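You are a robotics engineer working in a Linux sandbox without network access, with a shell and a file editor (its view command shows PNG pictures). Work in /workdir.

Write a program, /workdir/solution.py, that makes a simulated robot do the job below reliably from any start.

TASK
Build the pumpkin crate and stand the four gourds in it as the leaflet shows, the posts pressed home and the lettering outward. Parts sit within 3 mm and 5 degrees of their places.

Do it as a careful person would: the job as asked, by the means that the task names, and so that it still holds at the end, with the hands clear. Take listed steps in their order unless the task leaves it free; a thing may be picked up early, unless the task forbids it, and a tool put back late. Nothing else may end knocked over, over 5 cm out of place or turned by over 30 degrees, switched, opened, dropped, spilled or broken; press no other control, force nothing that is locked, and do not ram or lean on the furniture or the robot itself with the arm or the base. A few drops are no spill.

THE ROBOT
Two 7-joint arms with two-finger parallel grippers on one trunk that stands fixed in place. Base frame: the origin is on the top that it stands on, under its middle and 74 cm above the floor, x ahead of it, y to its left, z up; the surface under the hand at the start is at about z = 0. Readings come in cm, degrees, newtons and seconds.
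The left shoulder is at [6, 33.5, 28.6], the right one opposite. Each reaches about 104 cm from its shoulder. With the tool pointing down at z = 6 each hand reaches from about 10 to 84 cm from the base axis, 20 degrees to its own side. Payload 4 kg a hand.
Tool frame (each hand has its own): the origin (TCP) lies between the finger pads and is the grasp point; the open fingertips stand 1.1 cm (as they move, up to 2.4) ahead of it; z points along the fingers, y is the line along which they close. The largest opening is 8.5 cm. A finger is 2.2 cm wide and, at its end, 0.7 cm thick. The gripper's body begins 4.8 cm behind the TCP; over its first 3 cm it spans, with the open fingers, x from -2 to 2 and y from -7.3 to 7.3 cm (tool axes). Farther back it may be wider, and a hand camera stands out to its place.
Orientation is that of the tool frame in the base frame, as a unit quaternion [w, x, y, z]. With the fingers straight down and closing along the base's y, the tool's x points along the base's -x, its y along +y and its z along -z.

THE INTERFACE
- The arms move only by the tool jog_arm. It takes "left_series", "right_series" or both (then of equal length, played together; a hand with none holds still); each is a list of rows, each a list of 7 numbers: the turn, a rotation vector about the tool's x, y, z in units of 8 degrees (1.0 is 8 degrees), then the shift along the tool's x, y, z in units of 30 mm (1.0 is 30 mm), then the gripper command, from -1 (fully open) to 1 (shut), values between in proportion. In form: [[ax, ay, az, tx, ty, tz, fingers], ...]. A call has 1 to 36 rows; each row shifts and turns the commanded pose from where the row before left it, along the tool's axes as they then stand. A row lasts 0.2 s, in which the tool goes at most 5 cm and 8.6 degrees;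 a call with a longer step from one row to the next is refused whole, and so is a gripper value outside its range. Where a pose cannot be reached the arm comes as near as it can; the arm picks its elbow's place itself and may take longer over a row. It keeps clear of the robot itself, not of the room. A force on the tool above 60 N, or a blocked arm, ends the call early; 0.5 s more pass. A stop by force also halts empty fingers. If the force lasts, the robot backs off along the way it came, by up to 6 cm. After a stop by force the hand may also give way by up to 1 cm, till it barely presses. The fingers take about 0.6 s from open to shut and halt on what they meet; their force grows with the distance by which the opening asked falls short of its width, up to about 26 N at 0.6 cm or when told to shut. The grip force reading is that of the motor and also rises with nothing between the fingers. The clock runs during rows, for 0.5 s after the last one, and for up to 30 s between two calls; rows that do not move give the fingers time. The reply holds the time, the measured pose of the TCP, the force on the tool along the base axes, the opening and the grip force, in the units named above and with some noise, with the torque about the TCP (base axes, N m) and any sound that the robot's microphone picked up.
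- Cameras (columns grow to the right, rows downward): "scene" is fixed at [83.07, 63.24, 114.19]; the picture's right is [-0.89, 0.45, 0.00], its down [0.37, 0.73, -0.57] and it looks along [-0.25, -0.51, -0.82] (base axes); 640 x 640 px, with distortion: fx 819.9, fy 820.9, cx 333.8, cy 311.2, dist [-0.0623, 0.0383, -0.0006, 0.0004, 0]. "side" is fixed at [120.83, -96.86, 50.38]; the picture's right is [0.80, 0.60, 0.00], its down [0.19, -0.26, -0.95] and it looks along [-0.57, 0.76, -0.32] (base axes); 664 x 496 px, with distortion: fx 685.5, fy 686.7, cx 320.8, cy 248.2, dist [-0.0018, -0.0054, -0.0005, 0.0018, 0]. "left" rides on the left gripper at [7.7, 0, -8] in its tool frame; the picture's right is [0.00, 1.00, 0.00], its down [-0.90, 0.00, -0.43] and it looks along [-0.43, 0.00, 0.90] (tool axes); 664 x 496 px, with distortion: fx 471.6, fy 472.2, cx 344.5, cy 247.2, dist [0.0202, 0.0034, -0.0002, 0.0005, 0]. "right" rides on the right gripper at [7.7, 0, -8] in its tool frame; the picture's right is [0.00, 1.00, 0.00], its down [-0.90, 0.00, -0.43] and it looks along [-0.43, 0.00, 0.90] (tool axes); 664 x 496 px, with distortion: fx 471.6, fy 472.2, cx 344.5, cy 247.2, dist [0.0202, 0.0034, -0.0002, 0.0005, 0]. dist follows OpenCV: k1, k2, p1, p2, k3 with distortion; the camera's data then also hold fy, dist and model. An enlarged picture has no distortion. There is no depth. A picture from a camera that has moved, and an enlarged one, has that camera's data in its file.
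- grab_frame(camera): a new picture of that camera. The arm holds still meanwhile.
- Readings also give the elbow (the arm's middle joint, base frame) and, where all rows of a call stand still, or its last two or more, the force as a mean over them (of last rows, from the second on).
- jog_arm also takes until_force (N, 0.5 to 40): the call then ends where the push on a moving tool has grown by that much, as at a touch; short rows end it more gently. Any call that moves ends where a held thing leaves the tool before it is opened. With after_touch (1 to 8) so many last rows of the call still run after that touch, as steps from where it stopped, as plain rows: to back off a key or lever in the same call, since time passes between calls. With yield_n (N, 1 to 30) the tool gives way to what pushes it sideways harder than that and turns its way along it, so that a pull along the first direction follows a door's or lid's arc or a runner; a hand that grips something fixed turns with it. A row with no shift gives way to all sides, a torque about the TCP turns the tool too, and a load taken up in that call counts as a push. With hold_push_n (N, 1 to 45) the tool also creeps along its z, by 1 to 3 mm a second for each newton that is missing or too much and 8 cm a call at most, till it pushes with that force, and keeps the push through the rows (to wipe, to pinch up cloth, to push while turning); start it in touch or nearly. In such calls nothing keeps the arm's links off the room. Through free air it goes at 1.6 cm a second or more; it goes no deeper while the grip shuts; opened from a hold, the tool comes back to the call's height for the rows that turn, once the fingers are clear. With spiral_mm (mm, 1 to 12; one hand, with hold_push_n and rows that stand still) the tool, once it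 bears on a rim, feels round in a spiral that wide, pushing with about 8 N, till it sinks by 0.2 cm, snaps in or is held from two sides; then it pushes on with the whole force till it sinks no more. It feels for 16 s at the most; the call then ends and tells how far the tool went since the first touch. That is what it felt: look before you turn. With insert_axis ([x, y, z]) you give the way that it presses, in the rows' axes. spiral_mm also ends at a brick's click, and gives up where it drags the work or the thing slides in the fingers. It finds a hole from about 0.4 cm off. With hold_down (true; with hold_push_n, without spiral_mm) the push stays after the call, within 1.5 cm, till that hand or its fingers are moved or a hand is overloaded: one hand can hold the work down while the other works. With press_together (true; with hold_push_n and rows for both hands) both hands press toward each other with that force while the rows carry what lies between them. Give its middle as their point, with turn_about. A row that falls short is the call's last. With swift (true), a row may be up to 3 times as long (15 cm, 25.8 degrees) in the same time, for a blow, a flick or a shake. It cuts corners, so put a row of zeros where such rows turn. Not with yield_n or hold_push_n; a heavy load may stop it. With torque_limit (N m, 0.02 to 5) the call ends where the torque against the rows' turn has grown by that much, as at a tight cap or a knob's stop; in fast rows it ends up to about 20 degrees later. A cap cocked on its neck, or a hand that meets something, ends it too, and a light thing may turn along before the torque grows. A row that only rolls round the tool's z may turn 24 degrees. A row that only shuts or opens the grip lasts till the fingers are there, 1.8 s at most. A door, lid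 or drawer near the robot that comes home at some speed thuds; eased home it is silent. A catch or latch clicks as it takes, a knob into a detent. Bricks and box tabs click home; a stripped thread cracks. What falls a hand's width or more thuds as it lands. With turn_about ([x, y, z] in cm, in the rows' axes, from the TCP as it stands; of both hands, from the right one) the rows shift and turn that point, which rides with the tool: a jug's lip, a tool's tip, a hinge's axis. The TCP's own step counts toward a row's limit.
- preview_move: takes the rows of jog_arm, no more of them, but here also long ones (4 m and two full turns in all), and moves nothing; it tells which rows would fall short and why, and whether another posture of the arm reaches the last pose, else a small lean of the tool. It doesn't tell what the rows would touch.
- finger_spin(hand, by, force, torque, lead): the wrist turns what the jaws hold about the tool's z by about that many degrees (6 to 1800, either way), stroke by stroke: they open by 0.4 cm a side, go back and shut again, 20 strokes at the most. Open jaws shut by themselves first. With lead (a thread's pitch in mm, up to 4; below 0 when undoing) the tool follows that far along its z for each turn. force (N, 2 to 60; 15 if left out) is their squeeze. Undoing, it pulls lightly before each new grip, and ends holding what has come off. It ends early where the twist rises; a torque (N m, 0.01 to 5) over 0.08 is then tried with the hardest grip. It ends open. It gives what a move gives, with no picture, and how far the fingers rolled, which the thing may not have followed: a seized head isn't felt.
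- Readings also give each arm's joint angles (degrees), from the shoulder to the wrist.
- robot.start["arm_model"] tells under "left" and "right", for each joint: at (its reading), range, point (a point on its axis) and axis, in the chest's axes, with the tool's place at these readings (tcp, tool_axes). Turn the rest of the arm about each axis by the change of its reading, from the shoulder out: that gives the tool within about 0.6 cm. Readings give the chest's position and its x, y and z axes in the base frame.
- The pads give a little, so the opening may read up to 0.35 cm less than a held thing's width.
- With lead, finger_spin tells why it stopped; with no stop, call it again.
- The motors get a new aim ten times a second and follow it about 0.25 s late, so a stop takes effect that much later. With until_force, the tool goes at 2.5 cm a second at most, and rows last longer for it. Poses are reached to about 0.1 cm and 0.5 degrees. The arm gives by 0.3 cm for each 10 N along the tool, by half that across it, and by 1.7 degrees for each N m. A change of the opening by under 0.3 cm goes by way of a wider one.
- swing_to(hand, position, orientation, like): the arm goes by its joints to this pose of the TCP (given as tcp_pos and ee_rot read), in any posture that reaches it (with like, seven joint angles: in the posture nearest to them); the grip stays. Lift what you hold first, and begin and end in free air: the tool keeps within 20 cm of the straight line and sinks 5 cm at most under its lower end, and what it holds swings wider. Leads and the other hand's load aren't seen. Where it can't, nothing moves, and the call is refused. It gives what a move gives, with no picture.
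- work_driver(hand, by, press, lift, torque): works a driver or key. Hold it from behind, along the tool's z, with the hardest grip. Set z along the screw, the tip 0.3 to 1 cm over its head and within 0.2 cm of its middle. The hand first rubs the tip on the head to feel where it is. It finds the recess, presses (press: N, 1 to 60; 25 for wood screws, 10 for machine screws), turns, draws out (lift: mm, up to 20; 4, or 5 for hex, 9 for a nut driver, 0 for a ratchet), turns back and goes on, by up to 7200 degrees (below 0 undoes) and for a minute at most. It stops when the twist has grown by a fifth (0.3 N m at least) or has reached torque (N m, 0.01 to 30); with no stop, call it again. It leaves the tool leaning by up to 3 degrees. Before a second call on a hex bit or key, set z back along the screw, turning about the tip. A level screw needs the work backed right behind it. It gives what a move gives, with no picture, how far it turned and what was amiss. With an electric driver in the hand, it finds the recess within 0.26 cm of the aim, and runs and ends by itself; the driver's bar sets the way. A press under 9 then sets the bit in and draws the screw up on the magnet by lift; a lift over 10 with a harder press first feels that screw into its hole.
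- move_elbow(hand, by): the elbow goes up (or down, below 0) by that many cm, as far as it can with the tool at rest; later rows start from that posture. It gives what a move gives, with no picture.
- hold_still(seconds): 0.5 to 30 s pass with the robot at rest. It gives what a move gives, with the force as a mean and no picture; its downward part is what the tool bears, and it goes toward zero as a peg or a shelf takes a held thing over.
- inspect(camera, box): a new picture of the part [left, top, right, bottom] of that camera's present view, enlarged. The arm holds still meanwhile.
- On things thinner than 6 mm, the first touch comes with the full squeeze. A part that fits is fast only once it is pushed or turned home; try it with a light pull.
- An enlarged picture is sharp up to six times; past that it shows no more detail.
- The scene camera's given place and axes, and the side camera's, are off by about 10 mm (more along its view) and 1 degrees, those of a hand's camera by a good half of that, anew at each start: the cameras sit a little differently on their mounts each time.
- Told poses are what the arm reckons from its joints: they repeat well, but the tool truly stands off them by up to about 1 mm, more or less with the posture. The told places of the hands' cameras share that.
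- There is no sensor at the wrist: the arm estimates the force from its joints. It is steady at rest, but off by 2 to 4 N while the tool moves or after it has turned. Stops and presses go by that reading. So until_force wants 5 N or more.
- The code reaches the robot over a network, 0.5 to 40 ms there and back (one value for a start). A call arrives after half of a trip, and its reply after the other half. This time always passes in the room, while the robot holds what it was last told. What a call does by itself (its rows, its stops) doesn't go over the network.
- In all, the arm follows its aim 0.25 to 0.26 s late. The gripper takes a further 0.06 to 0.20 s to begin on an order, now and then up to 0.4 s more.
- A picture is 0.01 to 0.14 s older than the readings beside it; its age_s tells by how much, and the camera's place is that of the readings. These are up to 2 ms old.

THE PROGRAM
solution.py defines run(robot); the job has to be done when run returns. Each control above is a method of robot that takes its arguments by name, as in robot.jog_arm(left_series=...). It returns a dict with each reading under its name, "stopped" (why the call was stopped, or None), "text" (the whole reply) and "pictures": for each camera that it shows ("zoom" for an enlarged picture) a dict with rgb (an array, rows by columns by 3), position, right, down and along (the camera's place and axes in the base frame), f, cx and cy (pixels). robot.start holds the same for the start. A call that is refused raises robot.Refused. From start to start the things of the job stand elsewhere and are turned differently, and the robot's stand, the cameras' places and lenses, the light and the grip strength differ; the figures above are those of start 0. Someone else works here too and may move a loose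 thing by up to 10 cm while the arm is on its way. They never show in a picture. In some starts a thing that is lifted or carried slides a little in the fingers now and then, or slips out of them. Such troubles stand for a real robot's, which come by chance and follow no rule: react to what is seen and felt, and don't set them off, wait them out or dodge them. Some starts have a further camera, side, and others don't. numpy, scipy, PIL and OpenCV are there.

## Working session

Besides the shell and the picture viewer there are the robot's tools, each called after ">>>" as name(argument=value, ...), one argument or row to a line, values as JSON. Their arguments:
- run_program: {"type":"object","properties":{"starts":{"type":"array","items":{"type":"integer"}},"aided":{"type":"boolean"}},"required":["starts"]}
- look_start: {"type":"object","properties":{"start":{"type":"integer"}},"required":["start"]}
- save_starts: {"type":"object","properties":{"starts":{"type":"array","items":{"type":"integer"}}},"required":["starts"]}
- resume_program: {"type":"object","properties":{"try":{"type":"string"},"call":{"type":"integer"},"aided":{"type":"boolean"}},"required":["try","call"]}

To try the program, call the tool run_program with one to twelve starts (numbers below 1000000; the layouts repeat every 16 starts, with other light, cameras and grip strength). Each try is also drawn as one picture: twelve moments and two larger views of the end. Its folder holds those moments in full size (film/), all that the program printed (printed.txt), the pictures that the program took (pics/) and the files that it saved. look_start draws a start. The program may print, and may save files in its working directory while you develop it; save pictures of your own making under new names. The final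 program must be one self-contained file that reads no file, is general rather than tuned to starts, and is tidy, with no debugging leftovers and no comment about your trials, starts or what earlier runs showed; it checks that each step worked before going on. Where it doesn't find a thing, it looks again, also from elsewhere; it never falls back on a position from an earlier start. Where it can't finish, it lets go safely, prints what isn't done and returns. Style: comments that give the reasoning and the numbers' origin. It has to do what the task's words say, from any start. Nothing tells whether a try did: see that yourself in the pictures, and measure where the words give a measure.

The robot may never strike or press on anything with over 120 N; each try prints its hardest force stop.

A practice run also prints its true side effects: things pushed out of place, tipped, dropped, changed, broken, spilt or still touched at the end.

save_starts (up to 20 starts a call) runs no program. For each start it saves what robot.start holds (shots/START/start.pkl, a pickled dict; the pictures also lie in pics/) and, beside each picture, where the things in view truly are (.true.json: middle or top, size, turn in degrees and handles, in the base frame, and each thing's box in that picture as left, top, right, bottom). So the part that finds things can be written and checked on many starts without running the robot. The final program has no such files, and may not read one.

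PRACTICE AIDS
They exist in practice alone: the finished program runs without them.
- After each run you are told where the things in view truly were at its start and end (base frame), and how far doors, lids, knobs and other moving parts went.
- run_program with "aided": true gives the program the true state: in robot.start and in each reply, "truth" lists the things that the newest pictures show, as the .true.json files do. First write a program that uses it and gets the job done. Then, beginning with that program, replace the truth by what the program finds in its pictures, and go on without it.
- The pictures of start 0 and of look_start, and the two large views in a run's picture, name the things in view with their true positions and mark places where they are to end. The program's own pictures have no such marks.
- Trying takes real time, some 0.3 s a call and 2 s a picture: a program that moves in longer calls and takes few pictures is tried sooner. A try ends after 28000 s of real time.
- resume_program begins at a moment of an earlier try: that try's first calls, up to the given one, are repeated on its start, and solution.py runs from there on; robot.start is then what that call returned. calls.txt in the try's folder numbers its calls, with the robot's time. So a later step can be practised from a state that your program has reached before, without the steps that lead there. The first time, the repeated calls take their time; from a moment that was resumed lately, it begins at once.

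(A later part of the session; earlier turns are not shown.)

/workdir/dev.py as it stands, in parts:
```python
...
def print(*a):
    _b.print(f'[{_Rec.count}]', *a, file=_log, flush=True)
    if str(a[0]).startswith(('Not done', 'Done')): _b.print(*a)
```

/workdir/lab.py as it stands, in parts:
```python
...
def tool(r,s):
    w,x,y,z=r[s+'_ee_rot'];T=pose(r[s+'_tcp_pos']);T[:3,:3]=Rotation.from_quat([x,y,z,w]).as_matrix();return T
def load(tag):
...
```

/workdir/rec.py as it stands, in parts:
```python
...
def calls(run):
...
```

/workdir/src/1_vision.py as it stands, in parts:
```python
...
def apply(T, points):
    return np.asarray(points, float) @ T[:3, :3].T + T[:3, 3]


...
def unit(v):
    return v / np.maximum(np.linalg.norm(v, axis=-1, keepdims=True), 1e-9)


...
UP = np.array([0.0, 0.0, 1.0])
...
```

```bash
cd /workdir; cat src/3_job.py
```

```text
# ---------------------------------------------------------------- the job


class Kind:
    """What the parts of one kind share. Heights count from the part's origin."""

    def __init__(self, name, shape, top, below, width, opening, grasp, period):
        self.name, self.shape, self.top, self.below = name, shape, top, below
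        self.width, self.opening, self.grasp, self.period = width, opening, grasp, period


POST = Kind("post", post_shape(), POST_HEIGHT, TENON_LENGTH, POST_WIDTH, 4.2, (0, 0, 6.4), 90)
PANEL = Kind("end panel", plate_shape(10.4, 6), 6, 0, THICKNESS, 2.4, (0, 0, 5.2), 180)
SLAT = Kind("slat", plate_shape(18.4, 3), 3, 0, THICKNESS, 2.4, (2, 0, 3.7), 180)
GOURD = Kind("gourd", GourdShape(), 8.3, 0, 4.7, 6.6, (0, 0, 4.9), 0)


class Part:
    def __init__(self, kind, colour, board, home):
        self.kind, self.colour, self.board, self.home = kind, colour, board, home
        self.T = board.T @ home
        self.place = None  # its pose on the crate's floor, once it is in
        self.held = None   # its pose in the tool's frame, while it is carried


class Board:
    def __init__(self, arm, width, thickness):
        self.arm, self.shape, self.thickness = arm, board_shape(width, thickness), thickness
        self.T = None


def turned(T, period, toward):
    """The same pose of a part with this symmetry, its heading nearest to `toward`."""
    turn = wrap(toward - heading(T))
    return T @ pose(yaw=period * round(turn / period) if period else turn)


class Job:
    def __init__(self, robot):
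        self.robot = robot
        self.left, self.right = Arm(robot, "left"), Arm(robot, "right")
        self.floor = None
        self.parts = []
        self.boards = [Board(self.left, 19, 1.8), Board(self.right, 21.5, 1.5)]

    # ------------------------------------------------------------ seeing

    def others(self, *but):
        things = [(p.kind.shape, p.T) for p in self.parts if p not in but and p.held is None]
        return things + [(b.shape, b.T) for b in self.boards if b.T is not None and b not in but]

    def look(self, arm):
        view = arm.look()
        view.in_front += [(p.kind.shape, view.tool @ p.held) for p in self.parts if p.held is not None]
        return view

    def placed(self, kind=None):
        return [p for p in self.parts if p.place is not None and kind in (None, p.kind)]

    def crate_shape(self):
        posts = self.placed(POST)
        shape = floor_shape([s for s in SOCKETS if all(np.linalg.norm(p.place[:2, 3] - s) > 1 for p in posts)])
        for post in posts:
            shape.add(POST.shape, post.place)
        return shape

    def set_floor(self, T):
        self.floor = T
        for part in self.placed():
            part.T = T @ part.place

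    def fit_crate(self, views, span=0.5):
        found = fit(views, self.crate_shape(), self.floor, [span, span, 0, 0, 0, 3 * span], [1, 1, 0, 0, 0, 3],
                    self.others(*self.placed(POST)))
        print('   crate', untwist(inv(self.floor) @ found.T)[[0, 1, 5]], round(found.share, 2), found.count, found.error[[0, 1, 5]])
        if found.good(0.6, 40):
            self.set_floor(found.T)
        return found.good(0.6, 40)

    def find_crate(self, arm):
        for at in ((48, 14 * arm.sign, 35), (42, 0, 35), (52, 0, 30)):
            arm.travel(hand_pose(at, 0, 25), 22)
            view = self.look(arm)
            shape = self.crate_shape()
            T = search_flat(view, shape, FLOOR_TOP, (28, 64, -24, 24), np.arange(0, 180, 2))
            if self.floor is not None:
                T = turned(T, 180, heading(self.floor))
            for part in self.placed():
                part.T = T @ part.place
            found = fit([view], shape, T, [0.4, 0.4, 0, 0, 0, 2], [1, 1, 1, 1, 1, 3], self.others(*self.placed(POST)))
            print('   find crate', untwist(found.T), round(found.share, 2), found.count)
            if found.good(0.6, 60):
                return self.set_floor(pose((*found.T[:2, 3], FLOOR_TOP), heading(T) + wrap(heading(found.T) - heading(T))))
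        raise Trouble("the crate's floor was not found")

    def calibrate(self, arm):
        """Five views of the bare floor, from different heights and headings."""
        shape = floor_shape(SOCKETS)
        for _ in range(3):
            self.find_crate(arm)
            x, y = self.floor[:2, 3]
            views, poses = [], []
            for yaw, z, out, aside in ((-80, 20, 4, 0), (0, 14, 1, 0), (0, 22, 4, -6), (0, 22, 4, 6), (80, 20, 4, 0))[::-arm.sign]:
                arm.go(hand_pose(apply(pose((x, y, z), yaw), (out, aside, 0)), yaw))
                view = arm.look()
                T = search_flat(view, shape, FLOOR_TOP, (x - 3, x + 3, y - 3, y + 3), heading(self.floor) + np.arange(-4, 5, 2))
                found = fit([view], shape, T, [0.4, 0.4, 1.5, 0, 0, 0], [1, 1, 1, 1, 1, 3])
                views.append(view)
                poses.append(fit([view], shape, found.T, [0.3, 0.3, 0, 0, 0, 2], [1, 1, 1, 1, 1, 3]))
            good = [k for k in range(5) if poses[k].good(0.6)]
            print('   cal', [round(p.share, 2) for p in poses])
            if len(good) < 4:
                continue
            fix, T, worst = calibrate([views[k] for k in good], shape, [poses[k].T for k in good])
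            for view in views:
                view.camera = view.told @ fix
            fix, T, worst = calibrate(views, shape, [refine([v], shape, T, [1, 1, 1, 1, 1, 3]).T for v in views])
            print('   cal', untwist(fix), untwist(T), round(worst, 2))
            if worst < 1.0:
                arm.fix = fix
                return self.set_floor(T)
        raise Trouble(f"the {arm.side} hand's camera could not be calibrated")

    def find_board(self, board):
        arm = board.arm
        for at in ((50, 29, 35), (44, 22, 38), (52, 36, 35)):
            arm.travel(hand_pose((at[0], at[1] * arm.sign, at[2]), 0, 25), 22)
            view = self.look(arm)
            region = (32, 66, *sorted((10 * arm.sign, 50 * arm.sign)))
            T = search_flat(view, board.shape, board.thickness, region, np.arange(-60, 60, 2))
            found = fit([view], board.shape, T, [0.4, 0.4, 0, 0, 0, 2], [1, 1, 0, 0, 0, 3], self.others(board))
            print('   board', untwist(found.T), round(found.share, 2), found.count)
            if found.good(0.5, 50):
                board.T = found.T
                return view
        raise Trouble(f"the board on the {arm.side} was not found")

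    def fit_part(self, part, views, T, span, sigma):
        if part.kind is GOURD:
            views = [view.silhouette(part.colour, 2) for view in views]
            span, sigma = [*span[:3], 0, 0, 0], [*sigma[:3], 0, 0, 0]
        found = fit(views, part.kind.shape, T, span, sigma, self.others(part))
        print('   fit', part.kind.name, untwist(inv(T) @ found.T), round(found.share, 2), found.count)
        return found

    def survey(self):
        board = self.boards[0]
        self.calibrate(self.left)
        view = self.find_board(board)
        self.parts += [Part(POST, None, board, pose((a, b, 0))) for a in (5.5, 12) for b in (-4.5, 4.5)]
        for a in (-2.5, -11):
            for b in (-4.5, 4.5):
                at = view.project(apply(board.T, [(a + x, b + y, 6) for x, y in rectangle(2, 2)]))
                colour = max(("orange", "green"), key=lambda c: view.sample(at, view.tint(c)).mean())
                self.parts.append(Part(GOURD, colour, board, pose((a, b, 0))))
        self.park(self.left)
        board = self.boards[1]
        self.calibrate(self.right)
        self.find_board(board)
        for a, kind, colour in ((-7.5, PANEL, None), (-12.5, PANEL, None), (12.5, SLAT, None), (7.5, SLAT, None),
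                                (2.5, SLAT, "teal"), (-2.5, SLAT, "teal")):
            self.parts.append(Part(kind, colour, board, pose((a, 0, -1), 90)))
        self.park(self.right)
        print([p.colour for p in self.parts])

    # ------------------------------------------------------------ handling

    def park(self, arm):
        arm.travel(hand_pose((42, 44 * arm.sign, 33), 0, 10), 25)

    def lettering(self, part, views):
        """+1 if the pale letters are on the slat's +y face, else -1."""
        pale = {}
        for view in views:
            side = np.sign(apply(inv(part.T), view.eye)[1])
            points = apply(part.T, [(x, side * THICKNESS / 2, z) for x in np.arange(-7, 7, 0.1) for z in (1.4, 1.7, 2.0)])
            at = view.project(points)
            seen = view.inside(at) & ~view.hidden(points, self.others(part))
            red = np.log(view.sample(at[seen])[:, 0] + 10)
            pale[side] = np.percentile(red, 90) - np.percentile(red, 20)
        print('   lettering', pale)
        return max(pale, key=pale.get)

    def examine(self, arm, part):
        """Find the part exactly. A plate is seen from both sides, since from
        straight above its ends merge with those of its slot."""
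        kind = part.kind
        if kind in (PANEL, SLAT):
            spots = [hand_pose(apply(part.T, (-3, aside, kind.top + 16)), heading(part.T), 25) for aside in (-8, 8)]
        else:
            spots = [hand_pose(apply(part.T, (0, 0, kind.top + 5)), heading(part.T))]
        views = []
        for spot in spots:
            arm.travel(spot, 15)
            views.append(self.look(arm))
        found = self.fit_part(part, views, part.T, [0.6, 0.6, 0, 0, 0, 3], [1, 1, 0, 0, 0, 3])
        if not found.good():
            raise Trouble(f"a {kind.name} is not where it was")
        part.T = found.T
        return views

    def pick(self, arm, part, lean=0.0):
        kind = part.kind
        grasp = hand_pose(kind.grasp, 0, lean)
        arm.travel(shifted(part.T @ grasp, (0, 0, kind.top - kind.grasp[2] + 4)), 0)
        arm.go(part.T @ grasp, step=1.5)
        view = self.look(arm)
        found = self.fit_part(part, [view], part.T, [0, 0.2, 0, 0, 0, 0], [0 if kind.width < 1 else 1, 1, 0, 0, 0, 1])
        if not found.good(0.5, 15):
            raise Trouble(f"a {kind.name} is not between the fingers")
        part.T = found.T
        arm.grip(0)
        print('   grip', arm.opening, arm.force)
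        if abs(arm.opening - kind.width) > 0.45:
            raise Trouble(f"the fingers closed to {arm.opening} cm on a {kind.name}")
        # The pads centre the part between them and square it to themselves.
        d = untwist(inv(arm.T @ inv(grasp)) @ part.T)
        print('   off', d)
        part.held = inv(grasp) @ twist([d[0], 0, d[2], 0, d[4], 0])
        self.check_held(arm, part, arm.look())
        arm.move(shifted(arm.aim, (0, 0, 2)), step=0.5, settle=0)
        print('   lifted', arm.opening, arm.force, arm.stopped)

    def check_held(self, arm, part, view):
        view = copy.copy(view)
        view.in_front = view.in_front[:1]
        print('   held', arm.opening)
        if arm.opening < part.kind.width - 0.45:
            raise Trouble(f"a {part.kind.name} slipped out of the fingers")
        return self.fit_part(part, [view], view.tool @ part.held, [0.4, 0, 1.0, 0, 3, 0], [1, 0.1, 1, 0, 5, 1])

    def carry_height(self, part):
        """The gourds' stems, at 10.1 cm, are the tallest things on the way."""
        return 11.5 + part.kind.below + part.kind.grasp[2]

    def bring(self, arm, part, place, hover):
        """Carry the part to `hover` cm over its place, looking on the way."""
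        over = lambda z: self.floor @ pose((0, 0, z)) @ place @ inv(part.held)
        arm.go(at_height(arm.aim, self.carry_height(part)))
        self.check_held(arm, part, self.look(arm))
        middle = hand_pose(apply(self.floor, 0.5 * place[:3, 3]), heading(over(0)))
        arm.travel(at_height(middle, min(25, arm.ceiling(middle))), self.carry_height(part))
        view = self.look(arm)
        self.check_held(arm, part, view)
        if not self.fit_crate([view]):
            self.find_crate(arm)
        arm.travel(over(hover), self.carry_height(part))
        close = self.look(arm)
        self.check_held(arm, part, close)
        self.fit_crate([view, close], 0.2)
        return over, [view, close]

    def let_go(self, arm, part, place, opening):
        arm.grip(opening)
        part.held, part.place, part.T = None, place, self.floor @ place
        arm.go(shifted(arm.aim, (0, 0, 9)), step=2)
        self.fit_part(part, [self.look(arm)], part.T, [0.3, 0.3, 0.5, 0, 0, 0], [1, 1, 1, 3, 3, 3])

    def lower(self, arm, part, place, to, force, step=0.2):
        """Straight down till the part's origin is `to` cm over its place or it bears
        on something; returns the height that it has got to."""
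        height = lambda: (inv(self.floor @ place) @ arm.T @ part.held)[2, 3]
        arm.move(shifted(arm.aim, (0, 0, to - height())), step=step, settle=0, until_force=force)
        print('    lower', untwist(inv(self.floor @ place) @ arm.T @ part.held), arm.force, bool(arm.stopped), arm.heard)
        return height()

    def set_post(self, part, socket):
        arm = self.left
        place = pose((*socket, 0), -90)
        lean = next(l for l in (0, 10, 20, 30) if l == 30 or arm.ceiling(self.floor @ place @ hand_pose(POST.grasp, 0, l)) > 20)
        print('POST', socket, lean)
        part.T = turned(part.T, 90, 0)
        arm.grip(POST.opening)
        self.examine(arm, part)
        self.pick(arm, part, lean)
        over, _ = self.bring(arm, part, place, TENON_LENGTH + 1.2)
        arm.align(over(TENON_LENGTH + 1.2), [apply(part.held, (0, 0, -TENON_LENGTH))], 0.06)
        self.lower(arm, part, place, -0.8, 12)
        if "snap" not in arm.heard:
            self.lower(arm, part, place, -1.0, 20)
            if "snap" not in arm.heard:
                self.check_held(arm, part, self.look(arm))
                raise Trouble("no snap")
        self.let_go(arm, part, place, POST.opening)

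    def thread(self, arm, part, place):
        kind = part.kind
        half, top = kind.shape.boxes[0][1][0], POST_HEIGHT - place[2, 3]

        def at(x, y, z, rise=0.0):
            plate = pose((x - half, y, top + z), pitch=-np.degrees(rise / half / 2)) @ pose((half, 0, 0))
            return self.floor @ place @ plate @ inv(part.held)

        inward = 0.72 * np.sign(apply(inv(place), (0, 0, 0))[1])
        arm.go(at(0, inward, 1.6))
        self.lower(arm, part, place, top - 1.5, 10)
        d = untwist(inv(self.floor @ place) @ arm.T @ part.held)
        grasp = pose(kind.grasp)
        part.held = part.held @ grasp @ pose((0, 0, top - (d[2] - kind.grasp[0] * np.radians(d[4]))), pitch=-d[4]) @ inv(grasp)
        print('    touched', untwist(inv(self.floor @ place) @ arm.T @ part.held))
        arm.move(at(0, inward, 0.6), at(0.2, 0, 0.4, 0.9))
        view = self.look(arm)
        self.fit_crate([view], 0.2)
        self.check_held(arm, part, view)
        arm.align(at(0.2, 0, 0.4, 0.9), apply(part.held, [(half, 0, 0), (-half, 0, 0)]), 0.04)
        arm.move(at(0.2, 0, -0.5, 0.9), at(-0.1, 0, -0.5, 0.9), step=0.15, settle=2)
        print('    far end in', untwist(inv(at(-0.1, 0, -0.5, 0.9) @ part.held) @ arm.T @ part.held), arm.force, arm.moment)
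        keep = self.floor
        self.fit_crate([self.look(arm)], 0.2)
        self.floor, keep = keep, self.floor
        arm.move(at(-0.13, 0, -0.5, 0.6), at(-0.15, 0, -0.5, 0.3), at(-0.15, 0, -0.5), at(-0.1, 0, -0.9), step=0.2, settle=1)
        print('    near end in', untwist(inv(at(-0.1, 0, -0.9) @ part.held) @ arm.T @ part.held), arm.force, arm.moment)
        self.set_floor(keep)
        self.lower(arm, part, place, 0.8, 8, 0.5)
        return not arm.stopped and self.lower(arm, part, place, -0.8, 8) < 1.2

    def set_wall(self, part, place):
        arm, kind = self.right, part.kind
        print('WALL', kind.name, part.colour, place[:3, 3])
        arm.grip(kind.opening)
        part.T = turned(part.T, 180, 90)
        views = self.examine(arm, part)
        if part.colour and self.lettering(part, views) != np.sign(place[1, 3]):
            part.T = turned(part.T, 180, -90)
            self.examine(arm, part)
        self.pick(arm, part)
        hover = POST_HEIGHT - place[2, 3] + 2
        over, views = self.bring(arm, part, place, hover)
        for _ in range(3):
            if self.thread(arm, part, place):
                return self.let_go(arm, part, place, kind.opening)
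            print('   BLOCKED')
            self.check_held(arm, part, self.look(arm))
            arm.move(shifted(arm.aim, (0, 0, over(hover + 1)[2, 3] - arm.aim[2, 3])), step=0.5)
            self.fit_crate([self.look(arm)])
        raise Trouble("blocked")

    def set_gourd(self, part, seat):
        arm = self.left
        print('GOURD', part.colour, seat)
        place = pose((*seat, -0.4), -90)
        part.T = turned(part.T, 0, heading(part.board.T))
        arm.grip(GOURD.opening)
        self.examine(arm, part)
        self.pick(arm, part)
        over, _ = self.bring(arm, part, place, 8.5)
        arm.align(over(8.5), [apply(part.held, (0, 0, 0))], 0.06)
        self.lower(arm, part, place, 1.5, 8, 0.5)
        self.check_held(arm, part, self.look(arm))
        self.lower(arm, part, place, -0.8, 6, 0.15)
        self.let_go(arm, part, place, arm.opening + 0.9)

    def next(self, kind, colour=None):
        return next(p for p in self.parts if p.kind is kind and p.colour == colour and p.place is None)

    def build(self):
        for arm in (self.left, self.right):
            arm.swing(hand_pose((42, 34 * arm.sign, 33), 0, 10), (0, 15, 0, 90, 0, 70, -10))
        self.survey()
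        for socket in sorted(SOCKETS):
            self.set_post(self.next(POST), socket)
        self.park(self.left)
        for u in (9.8, -9.8):
            self.set_wall(self.next(PANEL), pose((u, 0, 0), -90))
        for colour, z in ((None, 0), ("teal", 3)):
            for v in (5.8, -5.8):
                self.set_wall(self.next(SLAT, colour), pose((0, v, z)))
        self.park(self.right)
        for seat in sorted(SEATS):
            self.set_gourd(self.next(GOURD, "green" if seat[0] * seat[1] > 0 else "orange"), seat)
        self.park(self.left)
        print("Done")


def run(robot):
    try:
        Job(robot).build()
    except Trouble as trouble:
        print("Not done:", trouble)
```

```bash
cd /workdir; cat lab.py dbg.py show.py held.py moved.py snd.py rec.py; ls runs; ls runs/008_start0 | head; sed -n 1,200p runs/008_start1/log.txt | cut -c1-170 | tail -90
```

```text
# offline access to a dev run: views with calibration from the log
import rec,re,glob,pickle,sheet,dbg,builtins
exec(''.join(open(f).read() for f in sorted(glob.glob('/workdir/src/[0-9]_*.py'))))
np.set_printoptions(precision=2,suppress=True,linewidth=170)
def tool(r,s):
    w,x,y,z=r[s+'_ee_rot'];T=pose(r[s+'_tcp_pos']);T[:3,:3]=Rotation.from_quat([x,y,z,w]).as_matrix();return T
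def load(tag):
    run='/workdir/runs/'+tag.replace('_','_start');C=rec.calls(run)
    cal=[twist(np.array(m.split(),float)) for m in re.findall(r'cal \[([-\d. ]+)\] \[',open(run+'/log.txt').read())]
    fix=dict(zip(('left','right'),cal));V={}
    for n,name,kw,r in C:
        if not isinstance(r,dict): continue
        if 'left_tcp_pos' in r: last=r
        if name=='grab_frame' and kw['camera'] in fix:
            V[n]=(kw['camera'],r,last)
    def get(n):
        s,r,last=V[n];v=View(rec.pic(r['pictures'][s]));v.tool=v.told@inv(MOUNT);v.tool[:3,3]=last[s+'_tcp_pos']
        v.told=v.tool@MOUNT;v.camera=v.told@fix[s];v.in_front=[(finger_shape(last[s+'_grip_width']),v.tool)];v.truth=r.get('truth');v.last=last;return v
    get.ns=sorted(V);get.C=C
    return get
import numpy as np, cv2
def overlay(view, outlines=(), scale=2, crop=None, gamma=0.75, things=(), ns=None):
    im=(255*(np.clip(view.rgb,0,255)[:,:,::-1]/255.)**gamma).astype(np.uint8)
    pts=[]
    im=cv2.resize(im,None,fx=scale,fy=scale,interpolation=cv2.INTER_CUBIC)
    for o in outlines:
        if not o.count: continue
        off,w=o.peaks()
        for a,f,ww,c in zip(o.at,off,w,o.crease):
            col=(255,128,0) if c else ((0,255,0) if abs(f)<1 and ww>.25 else (0,0,255))
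            q=(a+.5)*scale-.5
            cv2.circle(im,(int(q[0]*16),int(q[1]*16)),14,col,-1,cv2.LINE_AA,4)
            pts.append(q)
    if crop and pts:
        pts=np.array(pts);lo=np.maximum(pts.min(0)-crop,0).astype(int);hi=(pts.max(0)+crop).astype(int)
        im=im[lo[1]:hi[1],lo[0]:hi[0]]
    return im
# show.py COLS SCALE run:n,n,n ...   (n = my call number; nearest earlier picture)
import sys,rec,sheet,cv2,numpy as np,glob
ims=[]
for a in sys.argv[3:]:
    run,ns=a.split(':');run=glob.glob('runs/'+run.replace('_','_start') )[0];C=rec.calls(run)
    P={n:list(r['pictures'].values())[0]['file'] for n,name,kw,r in C if n and isinstance(r,dict) and r.get('pictures')}
    for n in ns.split(','):
        k=max(m for m in P if m<=int(n));im=cv2.imread(P[k]);im=(255*(im/255.)**.7).astype(np.uint8)
        cv2.putText(im,f'{a.split(":")[0]}:{k}',(3,20),0,.7,(0,255,255),2);ims.append(im)
sheet.sheet(ims,'v/t.png',int(sys.argv[1]),float(sys.argv[2]))
# true in-hand position at each picture (aided runs)
import rec,sys,numpy as np
from scipy.spatial.transform import Rotation
for run in sys.argv[1:]:
    C=rec.calls(run);last=None;out=[];prev=None
    for n,name,kw,r in C:
        if not isinstance(r,dict): continue
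        if 'left_tcp_pos' in r: last=r
        if name=='grab_frame' and kw['camera'] in('left','right'):
            s=kw['camera']
            if last[s+'_gripper_force']<8: prev=None;continue
            p=np.array(last[s+'_tcp_pos']);w,x,y,z=last[s+'_ee_rot'];R=Rotation.from_quat([x,y,z,w]).as_matrix()
            th=[t for t in r['truth'] if 'floor' not in t['name'] and 'board' not in t['name']]
            if not th: continue
            t=min(th,key=lambda t:np.linalg.norm(np.array(t['centre'])-p))
            d=R.T@(np.array(t['centre'])-p)
            if prev is None: out.append('\n'+run[-7:]+' '+t['name'][-6:])
            out.append(f"{n}:({d[0]:.2f},{d[1]:.2f},{d[2]:.2f};{t['tilt']})");prev=d
    print(' '.join(out))
import rec,sys,numpy as np
for run in sys.argv[1:]:
    C=rec.calls(run);seen={}
    for n,name,kw,r in C:
        if not isinstance(r,dict): continue
        if 'left_tcp_pos' in r: last=r
        if r.get('pictures') and r.get('truth'):
            for t in r['truth']:
                if t['name'] in('resin gourd','crate floor','crate post board','slotted slat board'):
                    k=(t['name'],round(t['yaw']/25) if 'gourd' in t['name'] else 0)
                    c=np.array(t['centre'])
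                    if k in seen and np.linalg.norm(seen[k][1]-c)>1 and c[2]<6.2 and c[2]!=5.6 and abs(c[2]-seen[k][1][2])<.1: print(run,k,seen[k],'->',n,c,last['time_s'])
                    seen[k]=(n,c)
import rec,sys,re
for run in sys.argv[1:]:
    C=rec.calls(run)
    for n,name,kw,r in C:
        if isinstance(r,dict):
            t=[l for l in r.get('text','').split('\n') if not re.match(r'(left|right|time_s|chest|truth|Picture|picture)',l) and l.strip()]
            if t and name!='grab_frame' and n: print(run[-8:],n,name,{k:v for k,v in kw.items() if 'series' not in k},' | '.join(t)[:330])
        else: print(run,n,r)
import pickle,glob,cv2,json,numpy as np
def calls(run):
    out=[];f=open(run+'/calls.pkl','rb')
    while True:
        try: out.append(pickle.load(f))
        except EOFError: break
    k=0
    files=sorted(glob.glob(run+'/pics/*.png'))
    later=[f for f in files if not f.split('/')[-1].startswith('000_')]
    for n,name,kw,r in out:
        if isinstance(r,dict) and r.get('pictures'):
            for c,p in r['pictures'].items():
                if n==0: p['file']=f'{run}/pics/000_{c}.png'
                else: p['file']=later[k];k+=1
    return out
def pic(p):
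    p=dict(p);p['rgb']=cv2.imread(p['file'])[:,:,::-1].copy();return p
002_start9
003_start0
004_start0
005_start0
005_start11
005_start7
006_start0
007_start0
007_start11
007_start8
008_start0
008_start1
008_start11
008_start2
008_start3
008_start4
008_start5
008_start8
calls.pkl
calls.txt
film
film.png
log.txt
pics
printed.txt
solution.py
[135]     lower [-0.03  0.02  0.84  0.23 -0.16  0.08] [-0.4  1.5 -0.1] False 
[136]     lower [-0.02 -0.02 -0.    0.24 -0.05  0.08] [-0.3 -1.1 -0.2] True 
[139]    fit end panel [ 0.14  0.02 -0.1   0.05  0.06  0.51] 0.92 36
[139] WALL end panel None [-9.8  0.   0. ]
[144]    fit end panel [ 0.01  0.04  0.    0.    0.   -0.05] 0.95 153
[147]    fit end panel [-0.    0.01  0.    0.    0.    0.25] 0.93 40
[148]    grip 0.59 [-0.6  0.8 -2.3]
[148]    off [-0.08  0.06 -0.07  0.24 -0.08  0.13]
[149]    held 0.59
[149]    fit end panel [-0.14  0.02 -0.09 -0.    0.41  0.33] 0.83 24
[150]    lifted 0.59 [ 0.7  1.4 -2.7] None
[152]    held 0.59
[152]    fit end panel [-0.02  0.03 -0.04 -0.   -0.37  0.44] 0.95 39
[154]    held 0.59
[154]    fit end panel [ 0.01  0.04  0.1  -0.   -0.18  0.4 ] 1.0 41
[154]    crate [0.09 0.08 0.28] 0.91 719 [0.   0.   0.02]
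[156]    held 0.59
[156]    fit end panel [-0.5  -0.02 -0.84 -0.    1.16 -0.07] 0.98 40
[156]    crate [-0.01 -0.   -0.02] 0.91 966 [0.   0.   0.02]
[158]     lower [-0.02  0.78  6.82 -0.22  0.05 -0.18] [-0.2 -0.5  0.2] True 
[158]     touched [-0.02  0.78  6.8  -0.22  0.   -0.18]
[160]    crate [-0.    0.01  0.05] 0.9 195 [0.01 0.01 0.05]
[160]    held 0.59
[160]    fit end panel [ 0.05  0.06 -0.33  0.   -1.59  0.01] 0.74 32
[160]     align 0 0.038 [-0.03 -0.01  0.    0.07  0.03 -0.14]
[161]     far end in [ 0.1   0.   -0.05  0.05 -0.14  0.14] [ 2.4 -0.4 -1. ] [ 0.1   0.25 -0.16]
[162]    crate [-0.03 -0.   -0.04] 0.9 188 [0.01 0.01 0.04]
[163]     near end in [ 0.06  0.02 -0.06  0.13 -0.04 -0.11] [ 0.2 -2.1  0.2] [-0.14  0.17 -0.08]
[164]     lower [-0.04  0.06  0.84  0.23 -0.16 -0.05] [ 0.8  0.5 -0.4] False 
[165]     lower [-0.04  0.06 -0.02  0.24 -0.05  0.06] [-2.3 -1.1  0.4] True 
[168]    fit end panel [ 0.03  0.09 -0.15 -0.13  1.29  0.25] 0.97 69
[168] WALL slat None [0.  5.8 0. ]
[173]    fit slat [ 0.04  0.05  0.    0.    0.   -0.08] 0.96 130
[176]    fit slat [0.   0.   0.   0.   0.   0.12] 0.79 31
[177]    grip 0.59 [-0.6  1.4 -0.5]
[177]    off [-0.05  0.03 -0.09 -0.08 -0.08 -0.03]
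[178]    held 0.59
[178]    fit slat [ 0.15  0.04 -0.25  0.01  0.63  0.26] 0.93 28
[179]    lifted 0.59 [-0.2  0.3 -2.7] None
[181]    held 0.59
[181]    fit slat [ 0.32  0.04 -0.23 -0.   -1.04  0.19] 0.87 34
[183]    held 0.59
[183]    fit slat [ 0.08  0.03 -0.19  0.01  0.43  0.27] 0.76 29
[183]    crate [ 0.05 -0.01 -0.01] 0.9 339 [0.01 0.01 0.05]
[185]    held 0.59
[185]    fit slat [ 0.05  0.01 -0.43  0.    3.2   0.02] 0.84 32
[185]    crate [-0.01  0.    0.04] 0.9 486 [0.01 0.   0.02]
[187]     lower [-0.   -0.79  6.81 -0.07  0.01  0.03] [ 1.5 -1.2  1.4] True 
[187]     touched [-0.   -0.79  6.8  -0.07  0.    0.03]
[189]    crate [ 0.01 -0.01  0.1 ] 0.9 163 [0.01 0.01 0.05]
[189]    held 0.59
[189]    fit slat [ 0.05  0.03 -0.19  0.01  0.8   0.22] 0.58 22
[192]     align 3 0.029 [-0.03  0.02  0.04  0.1   0.15  0.07]
[193]     far end in [ 0.05 -0.03 -0.03  0.08 -0.31 -0.07] [1.2 1.5 1.3] [0.27 0.23 0.04]
[194]    crate [-0.06 -0.    0.1 ] 0.91 136 [0.01 0.01 0.05]
[195]     near end in [-0.02 -0.01  0.   -0.09 -0.16 -0.15] [ 0.9 -0.9  0.7] [0.31 0.19 0.22]
[196]     lower [-0.06  0.01  0.84 -0.09 -0.16 -0.26] [-0.1  0.3  0.6] False 
[197]     lower [-0.01 -0.03 -0.03 -0.14  0.09 -0.26] [-1.7 -0.1  0.7] True 
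[200]    fit slat [-0.04  0.03 -0.   -0.01 -0.02 -0.07] 1.0 58
[200] WALL slat None [ 0.  -5.8  0. ]
[205]    fit slat [ 0.05  0.04  0.    0.    0.   -0.01] 0.82 112
[208]    fit slat [0.   0.01 0.   0.   0.   0.08] 0.76 29
[209]    grip 0.59 [ 1.4 -0.3 -1.8]
[209]    off [ 0.   -0.01  0.14 -0.24  0.41  0.16]
[210]    held 0.59
[210]    fit slat [ 0.07  0.   -0.02  0.01  0.55  0.21] 0.88 22
[211]    lifted 0.59 [ 0.5  0.2 -0.9] None
[213]    held 0.59
[213]    fit slat [-0.32  0.03 -0.21  0.01  0.31  0.1 ] 0.76 28
[215]    held 0.59
[215]    fit slat [-0.25  0.03 -0.19  0.   -0.32  0.18] 0.89 32
[215]    crate [-0.05  0.02  0.12] 0.92 311 [0.01 0.01 0.05]
[217]    held 0.59
[217]    fit slat [ 0.13  0.03 -0.22  0.    0.66  0.1 ] 0.81 30
[217]    crate [-0.03 -0.   -0.01] 0.87 473 [0.01 0.   0.03]
[219]     lower [-0.03  0.71  6.8   0.2  -0.02  0.05] [-1.5  0.2  2.4] True 
[219]     touched [-0.04  0.71  6.8   0.2  -0.    0.05]
[221]    crate [-0.02  0.02  0.18] 0.92 170 [0.01 0.01 0.05]
[221]    held 0.59
[221]    fit slat [-0.03  0.03 -0.2   0.01  0.2   0.24] 0.7 26
[221]     align 0 0.022 [-0.01 -0.   -0.02 -0.13  0.1   0.12]
[222]     far end in [ 0.07 -0.04  0.02 -0.05 -0.19 -0.12] [-0.7  0.4 -0.7] [ 0.1   0.1  -0.16]
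[223]    crate [-0.02 -0.01 -0.09] 0.94 152 [0.01 0.01 0.05]
[224]     near end in [-0.01 -0.01  0.02 -0.14 -0.13 -0.29] [ 0.1 -1.   0.6] [ 0.25  0.04 -0.27]
[225]     lower [-0.03 -0.02  0.74 -0.05 -0.05 -0.1 ] [-0.2  1.8 -0.2] False 
[226]     lower [-0.02 -0.02 -0.   -0.05 -0.05 -0.1 ] [ 1.8 -0.2  0.9] True 
[229]    fit slat [-0.03  0.01  0.04  0.01  0.04  0.06] 0.97 65
[229] WALL slat teal [0.  5.8 3. ]
[234]    fit slat [0.04 0.03 0.   0.   0.   0.02] 0.97 132
[234]    lettering {np.float64(-1.0): np.float32(0.92780805), np.float64(1.0): np.float32(0.22825074)}
```

View /workdir/start0/pics/000_scene.png

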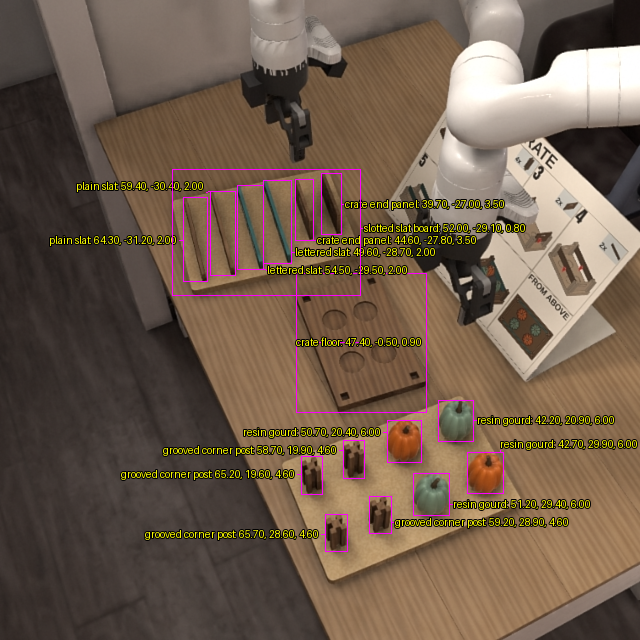

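View /workdir/start0/pics/000_side.png

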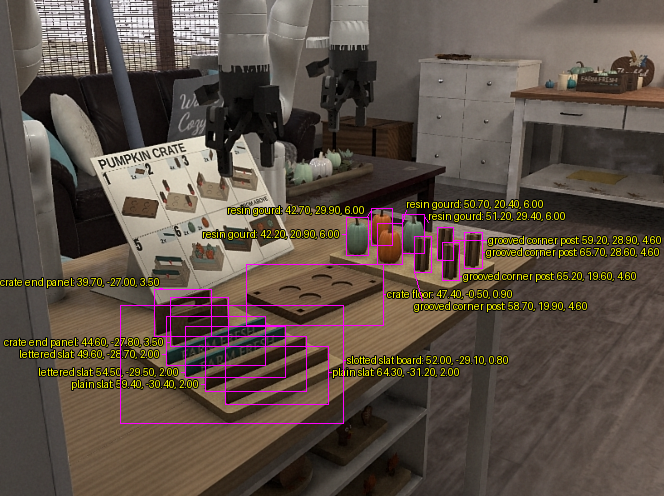

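```bash
cd /workdir; python - <<'E'
import json,glob,pickle
for s in range(16):
    t=json.load(open(glob.glob(f'shots/{s}/pics/*scene*.true.json')[0]))
    if s==0: print(t if not isinstance(t,list) else t[0])
    th=t if isinstance(t,list) else t.get('things',t)
    o=[]
    for n in ('crate floor','crate post board','slotted slat board'):
        for x in th:
            if x['name']==n: o.append(f"{n[-10:]} {x['centre'][:2]} {x['yaw']}")
    st=pickle.load(open(f'shots/{s}/start.pkl','rb'))
    print(s,' | '.join(o),list(st['pictures']),st['chest position'])
print(st['arm_model'])
E
```

```text
{'time_s': 0.0, 'things': [{'name': 'crate floor', 'centre': [47.4, -0.5, 0.9], 'size': [22.6, 14.6, 1.8], 'yaw': 83.0, 'tilt': 0, 'foot_top_z': [0.0, 1.8], 'box': [296, 273, 426, 412]}, {'name': 'plain slat', 'centre': [64.3, -31.2, 2.0], 'size': [18.4, 0.6, 3.0], 'yaw': 80.0, 'tilt': 0, 'foot_top_z': [0.5, 3.5], 'box': [183, 197, 207, 281]}, {'name': 'lettered slat', 'centre': [54.5, -29.5, 2.0], 'size': [18.4, 0.6, 3.0], 'yaw': 80.0, 'tilt': 0, 'foot_top_z': [0.5, 3.5], 'box': [237, 185, 263, 269]}, {'name': 'crate end panel', 'centre': [44.6, -27.8, 3.5], 'size': [10.4, 0.6, 6.0], 'yaw': 80.0, 'tilt': 0, 'foot_top_z': [0.5, 6.5], 'box': [295, 179, 313, 240]}, {'name': 'plain slat', 'centre': [59.4, -30.4, 2.0], 'size': [18.4, 0.6, 3.0], 'yaw': 80.0, 'tilt': 0, 'foot_top_z': [0.5, 3.5], 'box': [210, 191, 235, 275]}, {'name': 'lettered slat', 'centre': [49.6, -28.7, 2.0], 'size': [18.4, 0.6, 3.0], 'yaw': 80.0, 'tilt': 0, 'foot_top_z': [0.5, 3.5], 'box': [263, 180, 291, 263]}, {'name': 'crate end panel', 'centre': [39.7, -27.0, 3.5], 'size': [10.4, 0.6, 6.0], 'yaw': 80.0, 'tilt': 0, 'foot_top_z': [0.5, 6.5], 'box': [321, 173, 341, 234]}, {'name': 'resin gourd', 'centre': [50.7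, 20.4, 6.0], 'size': [4.9, 4.9, 8.3], 'yaw': 87.0, 'tilt': 0, 'foot_top_z': [1.8, 10.1], 'box': [387, 420, 421, 462]}, {'name': 'resin gourd', 'centre': [51.2, 29.4, 6.0], 'size': [4.9, 4.9, 8.3], 'yaw': 157.0, 'tilt': 0, 'foot_top_z': [1.8, 10.1], 'box': [413, 473, 449, 515]}, {'name': 'resin gourd', 'centre': [42.2, 20.9, 6.0], 'size': [4.9, 4.9, 8.3], 'yaw': -133.0, 'tilt': 0, 'foot_top_z': [1.8, 10.1], 'box': [438, 400, 473, 441]}, {'name': 'resin gourd', 'centre': [42.7, 29.9, 6.0], 'size': [4.9, 4.9, 8.3], 'yaw': -63.0, 'tilt': 0, 'foot_top_z': [1.8, 10.1], 'box': [467, 452, 503, 493]}, {'name': 'grooved corner post', 'centre': [65.2, 19.6, 4.6], 'size': [2.2, 2.2, 8.0], 'yaw': 87.0, 'tilt': 0, 'foot_top_z': [0.6, 8.6], 'box': [301, 456, 322, 494]}, {'name': 'grooved corner post', 'centre': [65.7, 28.6, 4.6], 'size': [2.2, 2.2, 8.0], 'yaw': 87.0, 'tilt': 0, 'foot_top_z': [0.6, 8.6], 'box': [325, 514, 347, 551]}, {'name': 'grooved corner post', 'centre': [58.7, 19.9, 4.6], 'size': [2.2, 2.2, 8.0], 'yaw': 87.0, 'tilt': 0, 'foot_top_z': [0.6, 8.6], 'box': [343, 440, 364, 478]}, {'name': 'grooved corner post', 'centre': [59.2, 28.9, 4.6], 'size': [2.2, 2.2, 8.0], 'yaw': 87.0, 'tilt': 0, 'foot_top_z': [0.6, 8.6], 'box': [369, 496, 391, 533]}, {'name': 'slotted slat board', 'centre': [52.0, -29.1, 0.8], 'size': [21.5, 30.0, 1.5], 'yaw': 80.0, 'tilt': 0, 'foot_top_z': [0.0, 1.5], 'box': [172, 169, 360, 295]}]}
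0 rate floor [47.4, -0.5] 83.0 | slat board [52.0, -29.1] 80.0 ['scene', 'right', 'left', 'side'] [-0.02, -0.0, 28.59]
1 rate floor [46.2, -0.5] 102.0 | slat board [51.1, -26.6] 91.0 ['scene', 'right', 'left', 'side'] [-0.0, 0.01, 28.58]
2 rate floor [43.0, -5.2] 81.0 | slat board [45.6, -31.2] 90.0 ['scene', 'right', 'left', 'side'] [-0.01, 0.02, 28.58]
3 rate floor [47.9, 0.3] 88.0 | slat board [51.8, -30.4] 72.0 ['scene', 'right', 'left', 'side'] [-0.0, 0.01, 28.57]
4 rate floor [39.2, 4.6] 90.0 | post board [48.3, 30.0] 102.0 ['scene', 'right', 'left', 'side'] [0.01, -0.01, 28.59]
5 rate floor [44.8, -0.6] 91.0 ['scene', 'right', 'left', 'side'] [-0.01, 0.01, 28.56]
6 rate floor [42.7, -1.3] 99.0 | post board [45.5, 25.1] 98.0 ['scene', 'right', 'left', 'side'] [0.01, 0.01, 28.6]
7 rate floor [47.3, -1.7] 57.0 | post board [51.7, 24.3] 84.0 ['scene', 'right', 'left', 'side'] [0.01, 0.01, 28.59]
8 rate floor [47.9, -10.1] 96.0 | slat board [51.8, -35.9] 96.0 ['scene', 'right', 'left', 'side'] [-0.0, 0.0, 28.56]
9 rate floor [47.9, -2.9] 94.0 | slat board [50.4, -28.2] 87.0 ['scene', 'right', 'left', 'side'] [-0.0, 0.01, 28.57]
10 rate floor [42.7, -5.5] 96.0 | slat board [46.7, -35.6] 89.0 ['scene', 'right', 'left', 'side'] [-0.0, -0.01, 28.57]
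11 rate floor [45.2, 10.1] 106.0 | post board [52.0, 35.0] 92.0 ['scene', 'right', 'left', 'side'] [0.01, 0.01, 28.58]
12 rate floor [46.5, -3.9] 66.0 | slat board [50.3, -30.6] 86.0 ['scene', 'right', 'left', 'side'] [-0.0, -0.01, 28.57]
13 rate floor [48.2, 2.7] 90.0 | slat board [50.5, -26.2] 94.0 ['scene', 'right', 'left', 'side'] [-0.01, -0.01, 28.6]
14 rate floor [44.4, 0.6] 78.0 | post board [54.2, 29.4] 90.0 ['scene', 'right', 'left', 'side'] [0.01, -0.0, 28.57]
15 rate floor [46.7, -3.2] 98.0 | post board [53.3, 23.8] 85.0 ['scene', 'right', 'left', 'side'] [0.01, 0.01, 28.58]
{'left': {'at': [-1.84, 20.15, -37.33, 92.18, 12.72, 71.91, 142.15], 'range': [[-175.0, 175.0], [-126.0, 126.0], [-175.0, 175.0], [2.0, 145.0], [-175.0, 175.0], [-117.0, 117.0], [-175.0, 175.0]], 'point': [[6.0, 33.0, -12.83], [5.98, 33.54, 0.0], [13.21, 34.41, 19.75], [20.11, 34.12, 39.64], [35.43, 21.47, 33.32], [43.38, 15.29, 30.04], [43.39, 15.27, 13.3]], 'axis': [[0.0, 0.0, -1.0], [-0.0321, 0.9995, 0.0], [0.3444, 0.0111, 0.9388], [0.5435, 0.813, -0.209], [0.7519, -0.5822, -0.3094], [0.6124, 0.7906, 0.0004], [0.0011, -0.0003, -1.0]], 'slides': [False, False, False, False, False, False, False], 'tcp': [43.41, 15.26, -0.91], 'tool_axes': [[-1.0, -0.0016, -0.0011], [-0.0016, 1.0, -0.0003], [0.0011, -0.0003, -1.0]]}, 'right': {'at': [-13.02, 17.28, -48.43, 86.18, 12.95, 82.29, 144.15], 'range': [[-175.0, 175.0], [-126.0, 126.0], [-175.0, 175.0], [2.0, 145.0], [-175.0, 175.0], [-117.0, 117.0], [-175.0, 175.0]], 'point': [[6.0, -33.0, -12.83], [5.88, -33.52, 0.0], [11.82, -35.55, 20.09], [17.56, -36.45, 40.32], [33.96, -23.83, 37.69], [42.46, -17.67, 36.28], [42.46, -17.65, 19.54]], 'axis': [[0.0, 0.0, 1.0], [0.2253, 0.9743, 0.0], [-0.2893, 0.0669, -0.9549], [-0.5465, 0.8075, 0.2222], [-0.8034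, -0.5804, 0.1331], [-0.5856, 0.8106, 0.0001], [-0.0008, -0.0008, 1.0]], 'slides': [False, False, False, False, False, False, False], 'tcp': [42.47, -17.63, 5.33], 'tool_axes': [[-1.0, 0.0001, -0.0008], [0.0001, 1.0, 0.0008], [0.0008, 0.0008, -1.0]]}}
```

```bash
cd /workdir; cat runs/008_start3/printed.txt | tail -30 | cut -c1-400; python snd.py runs/008_start3 | tail -5
```

```text
Not done: the right arm was stopped: stopped in row 2 (right hand): the held thing left the tool; the commanded pose is now the measured one
8_start3 225 jog_arm {'until_force': 10} stopped in row 13 (right hand): the force on the tool changed by as much as was asked; the commanded pose now lies on the row's line, as far along as the tool got
8_start3 235 jog_arm {'until_force': 8} stopped in row 8 (right hand): the force on the tool changed by as much as was asked; the commanded pose now lies on the row's line, as far along as the tool got
8_start3 261 jog_arm {'until_force': 10} stopped in row 12 (right hand): the force on the tool changed by as much as was asked; the commanded pose now lies on the row's line, as far along as the tool got
8_start3 270 jog_arm {'until_force': 8} stopped in row 8 (right hand): the force on the tool changed by as much as was asked; the commanded pose now lies on the row's line, as far along as the tool got
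8_start3 285 jog_arm {} stopped in row 2 (right hand): the held thing left the tool; the commanded pose is now the measured one
```

```bash
cd /workdir; python held.py runs/008_start0 runs/008_start4 runs/008_start11 runs/007_start0 runs/007_start11 | grep -v post | cut -c1-330
```

```text
_start0  panel 124:(-0.09,-0.00,2.22;0) 127:(-0.09,-0.03,2.21;0) 129:(-0.04,0.04,2.17;0) 131:(0.03,0.03,2.19;0) 135:(0.04,0.05,2.17;5) 141:(0.11,0.03,2.57;3) 
_start0  panel 157:(0.00,-0.01,2.30;0) 160:(0.00,-0.02,3.29;0) 162:(-0.00,0.05,3.29;0) 164:(0.06,0.02,3.25;0) 168:(0.11,0.08,3.28;5) 170:(0.02,0.00,3.33;5) 
_start0 n slat 186:(-1.97,0.01,2.10;0) 189:(-1.96,0.02,2.06;0) 191:(-1.98,-0.03,2.08;0) 193:(-1.95,0.05,2.09;0) 197:(-1.96,0.02,2.05;3) 202:(-2.06,0.08,2.10;3) 
_start0 n slat 218:(-2.06,0.04,2.14;0) 221:(-2.04,-0.01,2.16;0) 223:(-2.03,0.01,2.18;0) 225:(-2.05,-0.00,2.17;0) 229:(-2.02,0.02,2.13;3) 240:(-2.06,0.04,2.15;3) 
_start0 d slat 260:(-1.95,0.01,2.14;0) 263:(-1.93,-0.07,2.14;0) 265:(-2.02,-0.02,2.42;2) 267:(-1.95,0.07,2.37;3) 271:(-1.94,0.01,2.32;3) 276:(-1.97,0.04,2.30;3) 
_start0 d slat 292:(-2.15,0.00,2.07;0) 295:(-2.10,0.02,2.05;0) 297:(-2.10,-0.02,2.10;0) 299:(-2.04,0.01,2.04;0) 303:(-2.12,0.02,2.09;3) 309:(-2.09,0.02,2.11;3)

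_start4  panel 125:(0.00,-0.09,2.24;0) 128:(0.06,-0.07,2.22;0) 130:(0.03,0.03,2.26;0) 132:(-0.08,0.06,2.24;0) 136:(-0.03,0.05,2.30;5) 141:(-0.03,0.02,2.26;5) 
_start4  panel 157:(0.11,-0.07,2.31;0) 160:(0.07,-0.02,2.31;0) 162:(0.04,0.03,2.28;0) 164:(0.01,-0.01,2.35;0) 168:(0.05,-0.03,2.32;4) 173:(-0.04,-0.04,2.27;5) 
_start4 n slat 189:(-2.00,-0.04,2.24;0) 192:(-1.12,-0.10,5.18;35) 194:(-1.14,-0.03,5.19;35) 196:(-1.18,-0.09,5.21;35) 200:(-1.67,-0.10,4.72;26) 204:(-1.84,-0.11,4.52;23) 207:(-2.14,-0.06,4.14;13) 209:(-2.04,-0.51,4.37;23) 213:(-2.11,-0.14,4.38;18) 217:(-2.14,-0.05,4.29;15) 220:(-2.19,-0.09,4.25;12) 222:(-2.24,-0.04,4.20;11) 227:

start11  panel 125:(0.05,-0.03,2.15;0) 128:(0.10,-0.01,3.59;2) 130:(-0.06,-0.07,4.11;2) 132:(-0.09,-0.14,4.06;2) 137:(-0.07,-0.16,4.01;5) 143:(-0.16,-0.14,4.07;5) 
start11  panel 159:(0.10,-0.02,2.21;0) 162:(0.19,-0.07,2.17;0) 164:(-0.00,-0.13,2.17;0) 166:(0.10,-0.11,2.18;0) 170:(0.11,-0.09,2.17;5) 175:(0.04,-0.14,2.15;5) 
start11 n slat 191:(-1.73,0.02,2.17;0) 194:(-1.74,0.01,2.16;0) 196:(-1.75,-0.01,2.15;0) 198:(-1.80,-0.06,2.09;0) 202:(-1.78,-0.07,2.23;3) 208:(-1.75,-0.02,2.20;3) 
start11 n slat 224:(-1.89,0.04,2.22;0) 227:(-1.87,-0.03,2.26;0) 229:(-1.89,0.01,2.19;0) 231:(-1.86,-0.05,2.20;0) 235:(-1.93,-0.07,2.25;3) 238:(-1.85,-0.04,2.27;3) 
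start11 d slat 258:(-2.10,0.02,2.13;0) 261:(-2.13,-0.00,2.13;0) 263:(-1.94,-0.04,2.52;4) 265:(-1.84,-0.08,2.50;4) 269:(-1.95,-0.03,2.31;3) 272:(-1.94,-0.05,2.33;3) 275:(-1.93,-0.03,2.38;5) 277:(-1.93,-0.10,2.45;6) 281:(-1.88,-0.03,2.46;8) 287:(-1.89,-0.06,2.42;7) 290:(-1.90,-0.04,2.18;0) 292:(-1.93,-0.10,2.24;1) 296:(-1.94,-0.10

_start0  panel 182:(-0.14,0.04,2.32;0) 185:(-0.14,0.05,2.26;0) 187:(-0.05,0.06,2.30;0) 189:(-0.08,0.01,2.28;0) 197:(-0.05,0.01,2.35;0) 
_start0  panel 212:(-0.06,0.03,2.10;0) 215:(-0.07,0.03,2.10;0) 217:(0.02,0.04,2.06;0) 219:(0.06,-0.01,2.07;0) 224:(0.01,-0.01,2.06;3) 
_start0 n slat 239:(-2.19,0.04,2.22;0) 242:(-2.15,-0.03,2.17;0) 244:(-2.13,0.07,2.20;0) 246:(-2.19,0.04,2.23;0) 253:(-2.15,0.06,2.05;3) 255:(-2.07,0.09,1.83;8)

start11  panel 182:(-0.07,-0.01,2.30;0) 185:(-0.01,-0.05,2.35;0) 187:(-0.17,-0.07,2.30;1) 189:(-0.23,-0.15,2.32;1) 198:(-0.24,-0.17,2.94;0) 201:(-0.22,-0.11,2.96;0)
```

```bash
cd /workdir; python - <<'E'
from lab import *
for tag in ('008_start2','008_start8','008_start1'):
    C=rec.calls('runs/'+tag);o=[]
    for n,name,kw,r in C:
        if isinstance(r,dict) and 'left_tcp_pos' in r and name!='grab_frame':
            row=[]
            for s,sg in(('left',1),('right',-1)):
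                T=tool(r,s);sh=np.array([6,33.5*sg,28.6]);w=apply(T,(0,0,-31))-sh;e=np.array(r[s+'_elbow'])-sh
                a=unit(w);up=unit(UP-a*a[2]);side=np.cross(up,a)*sg
                row.append(int(np.degrees(np.arctan2(e@side,e@up))))
            o.append((n,*row,int(r['right_elbow'][1]),int(r['left_elbow'][1])))
    print(tag,o[::9],o[-1])
E
```

```text
008_start2 [(0, 14, 50, -51, 30), (15, 2, 0, -33, 34), (32, 2, 8, -37, 35), (46, 29, 8, -37, 11), (60, 21, 8, -37, 40), (74, 25, 8, -37, 35), (88, 25, 8, -37, 27), (103, 22, 8, -37, 27), (116, 1, 25, -45, 34), (131, 1, 18, -19, 34), (142, 1, 19, -20, 34), (157, 1, 20, -34, 34), (169, 1, 20, -32, 34), (182, 1, 45, -48, 34), (196, 1, 36, -30, 34), (207, 1, 63, -59, 34), (223, 1, 41, -31, 34), (234, 1, 40, -29, 34), (249, 1, 20, -43, 34), (263, 1, 55, -33, 34)] (272, 1, 84, -66, 34)
008_start8 [(0, 17, 55, -54, 33), (15, 2, 0, -33, 34), (32, 2, 7, -37, 35), (46, 16, 7, -37, 6), (58, 21, 7, -37, 36), (72, 23, 7, -37, 7), (87, 20, 7, -37, 21), (101, 24, 7, -37, 35), (114, 0, 7, -37, 34), (128, 0, 20, -28, 34), (141, 0, 20, -21, 34), (154, 0, 30, -51, 34), (168, 0, 18, -36, 34), (179, 0, 60, -48, 34), (195, 1, 34, -34, 34), (206, 1, 33, -31, 34), (220, 1, 40, -49, 34), (234, 1, 38, -31, 34), (248, 1, 1, -36, 34), (262, 1, 27, -33, 34), (273, 1, 25, -32, 34), (287, 1, 27, -46, 34), (300, 1, 31, -32, 34), (311, 9, 2, -35, 33)] (314, 9, 2, -35, 32)
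008_start1 [(0, 14, 33, -40, 35), (15, 2, 0, -33, 34), (32, 3, 3, -35, 35), (46, 25, 3, -35, 15), (59, 24, 3, -35, 41), (73, 28, 3, -35, 36), (88, 21, 3, -35, 29), (102, 20, 3, -35, 28), (116, 1, 18, -39, 34), (130, 1, 12, -15, 34), (143, 1, 40, -54, 34), (158, 1, 20, -29, 34), (170, 1, 55, -48, 34), (186, 1, 34, -26, 34), (197, 1, 32, -23, 34), (211, 1, 34, -42, 34), (225, 1, 36, -23, 34), (239, 1, -2, -29, 34), (253, 1, 26, -26, 34), (264, 1, 25, -25, 34), (279, 1, 27, -25, 34), (292, 1, 28, -22, 34)] (302, 10, 1, -34, 36)
```

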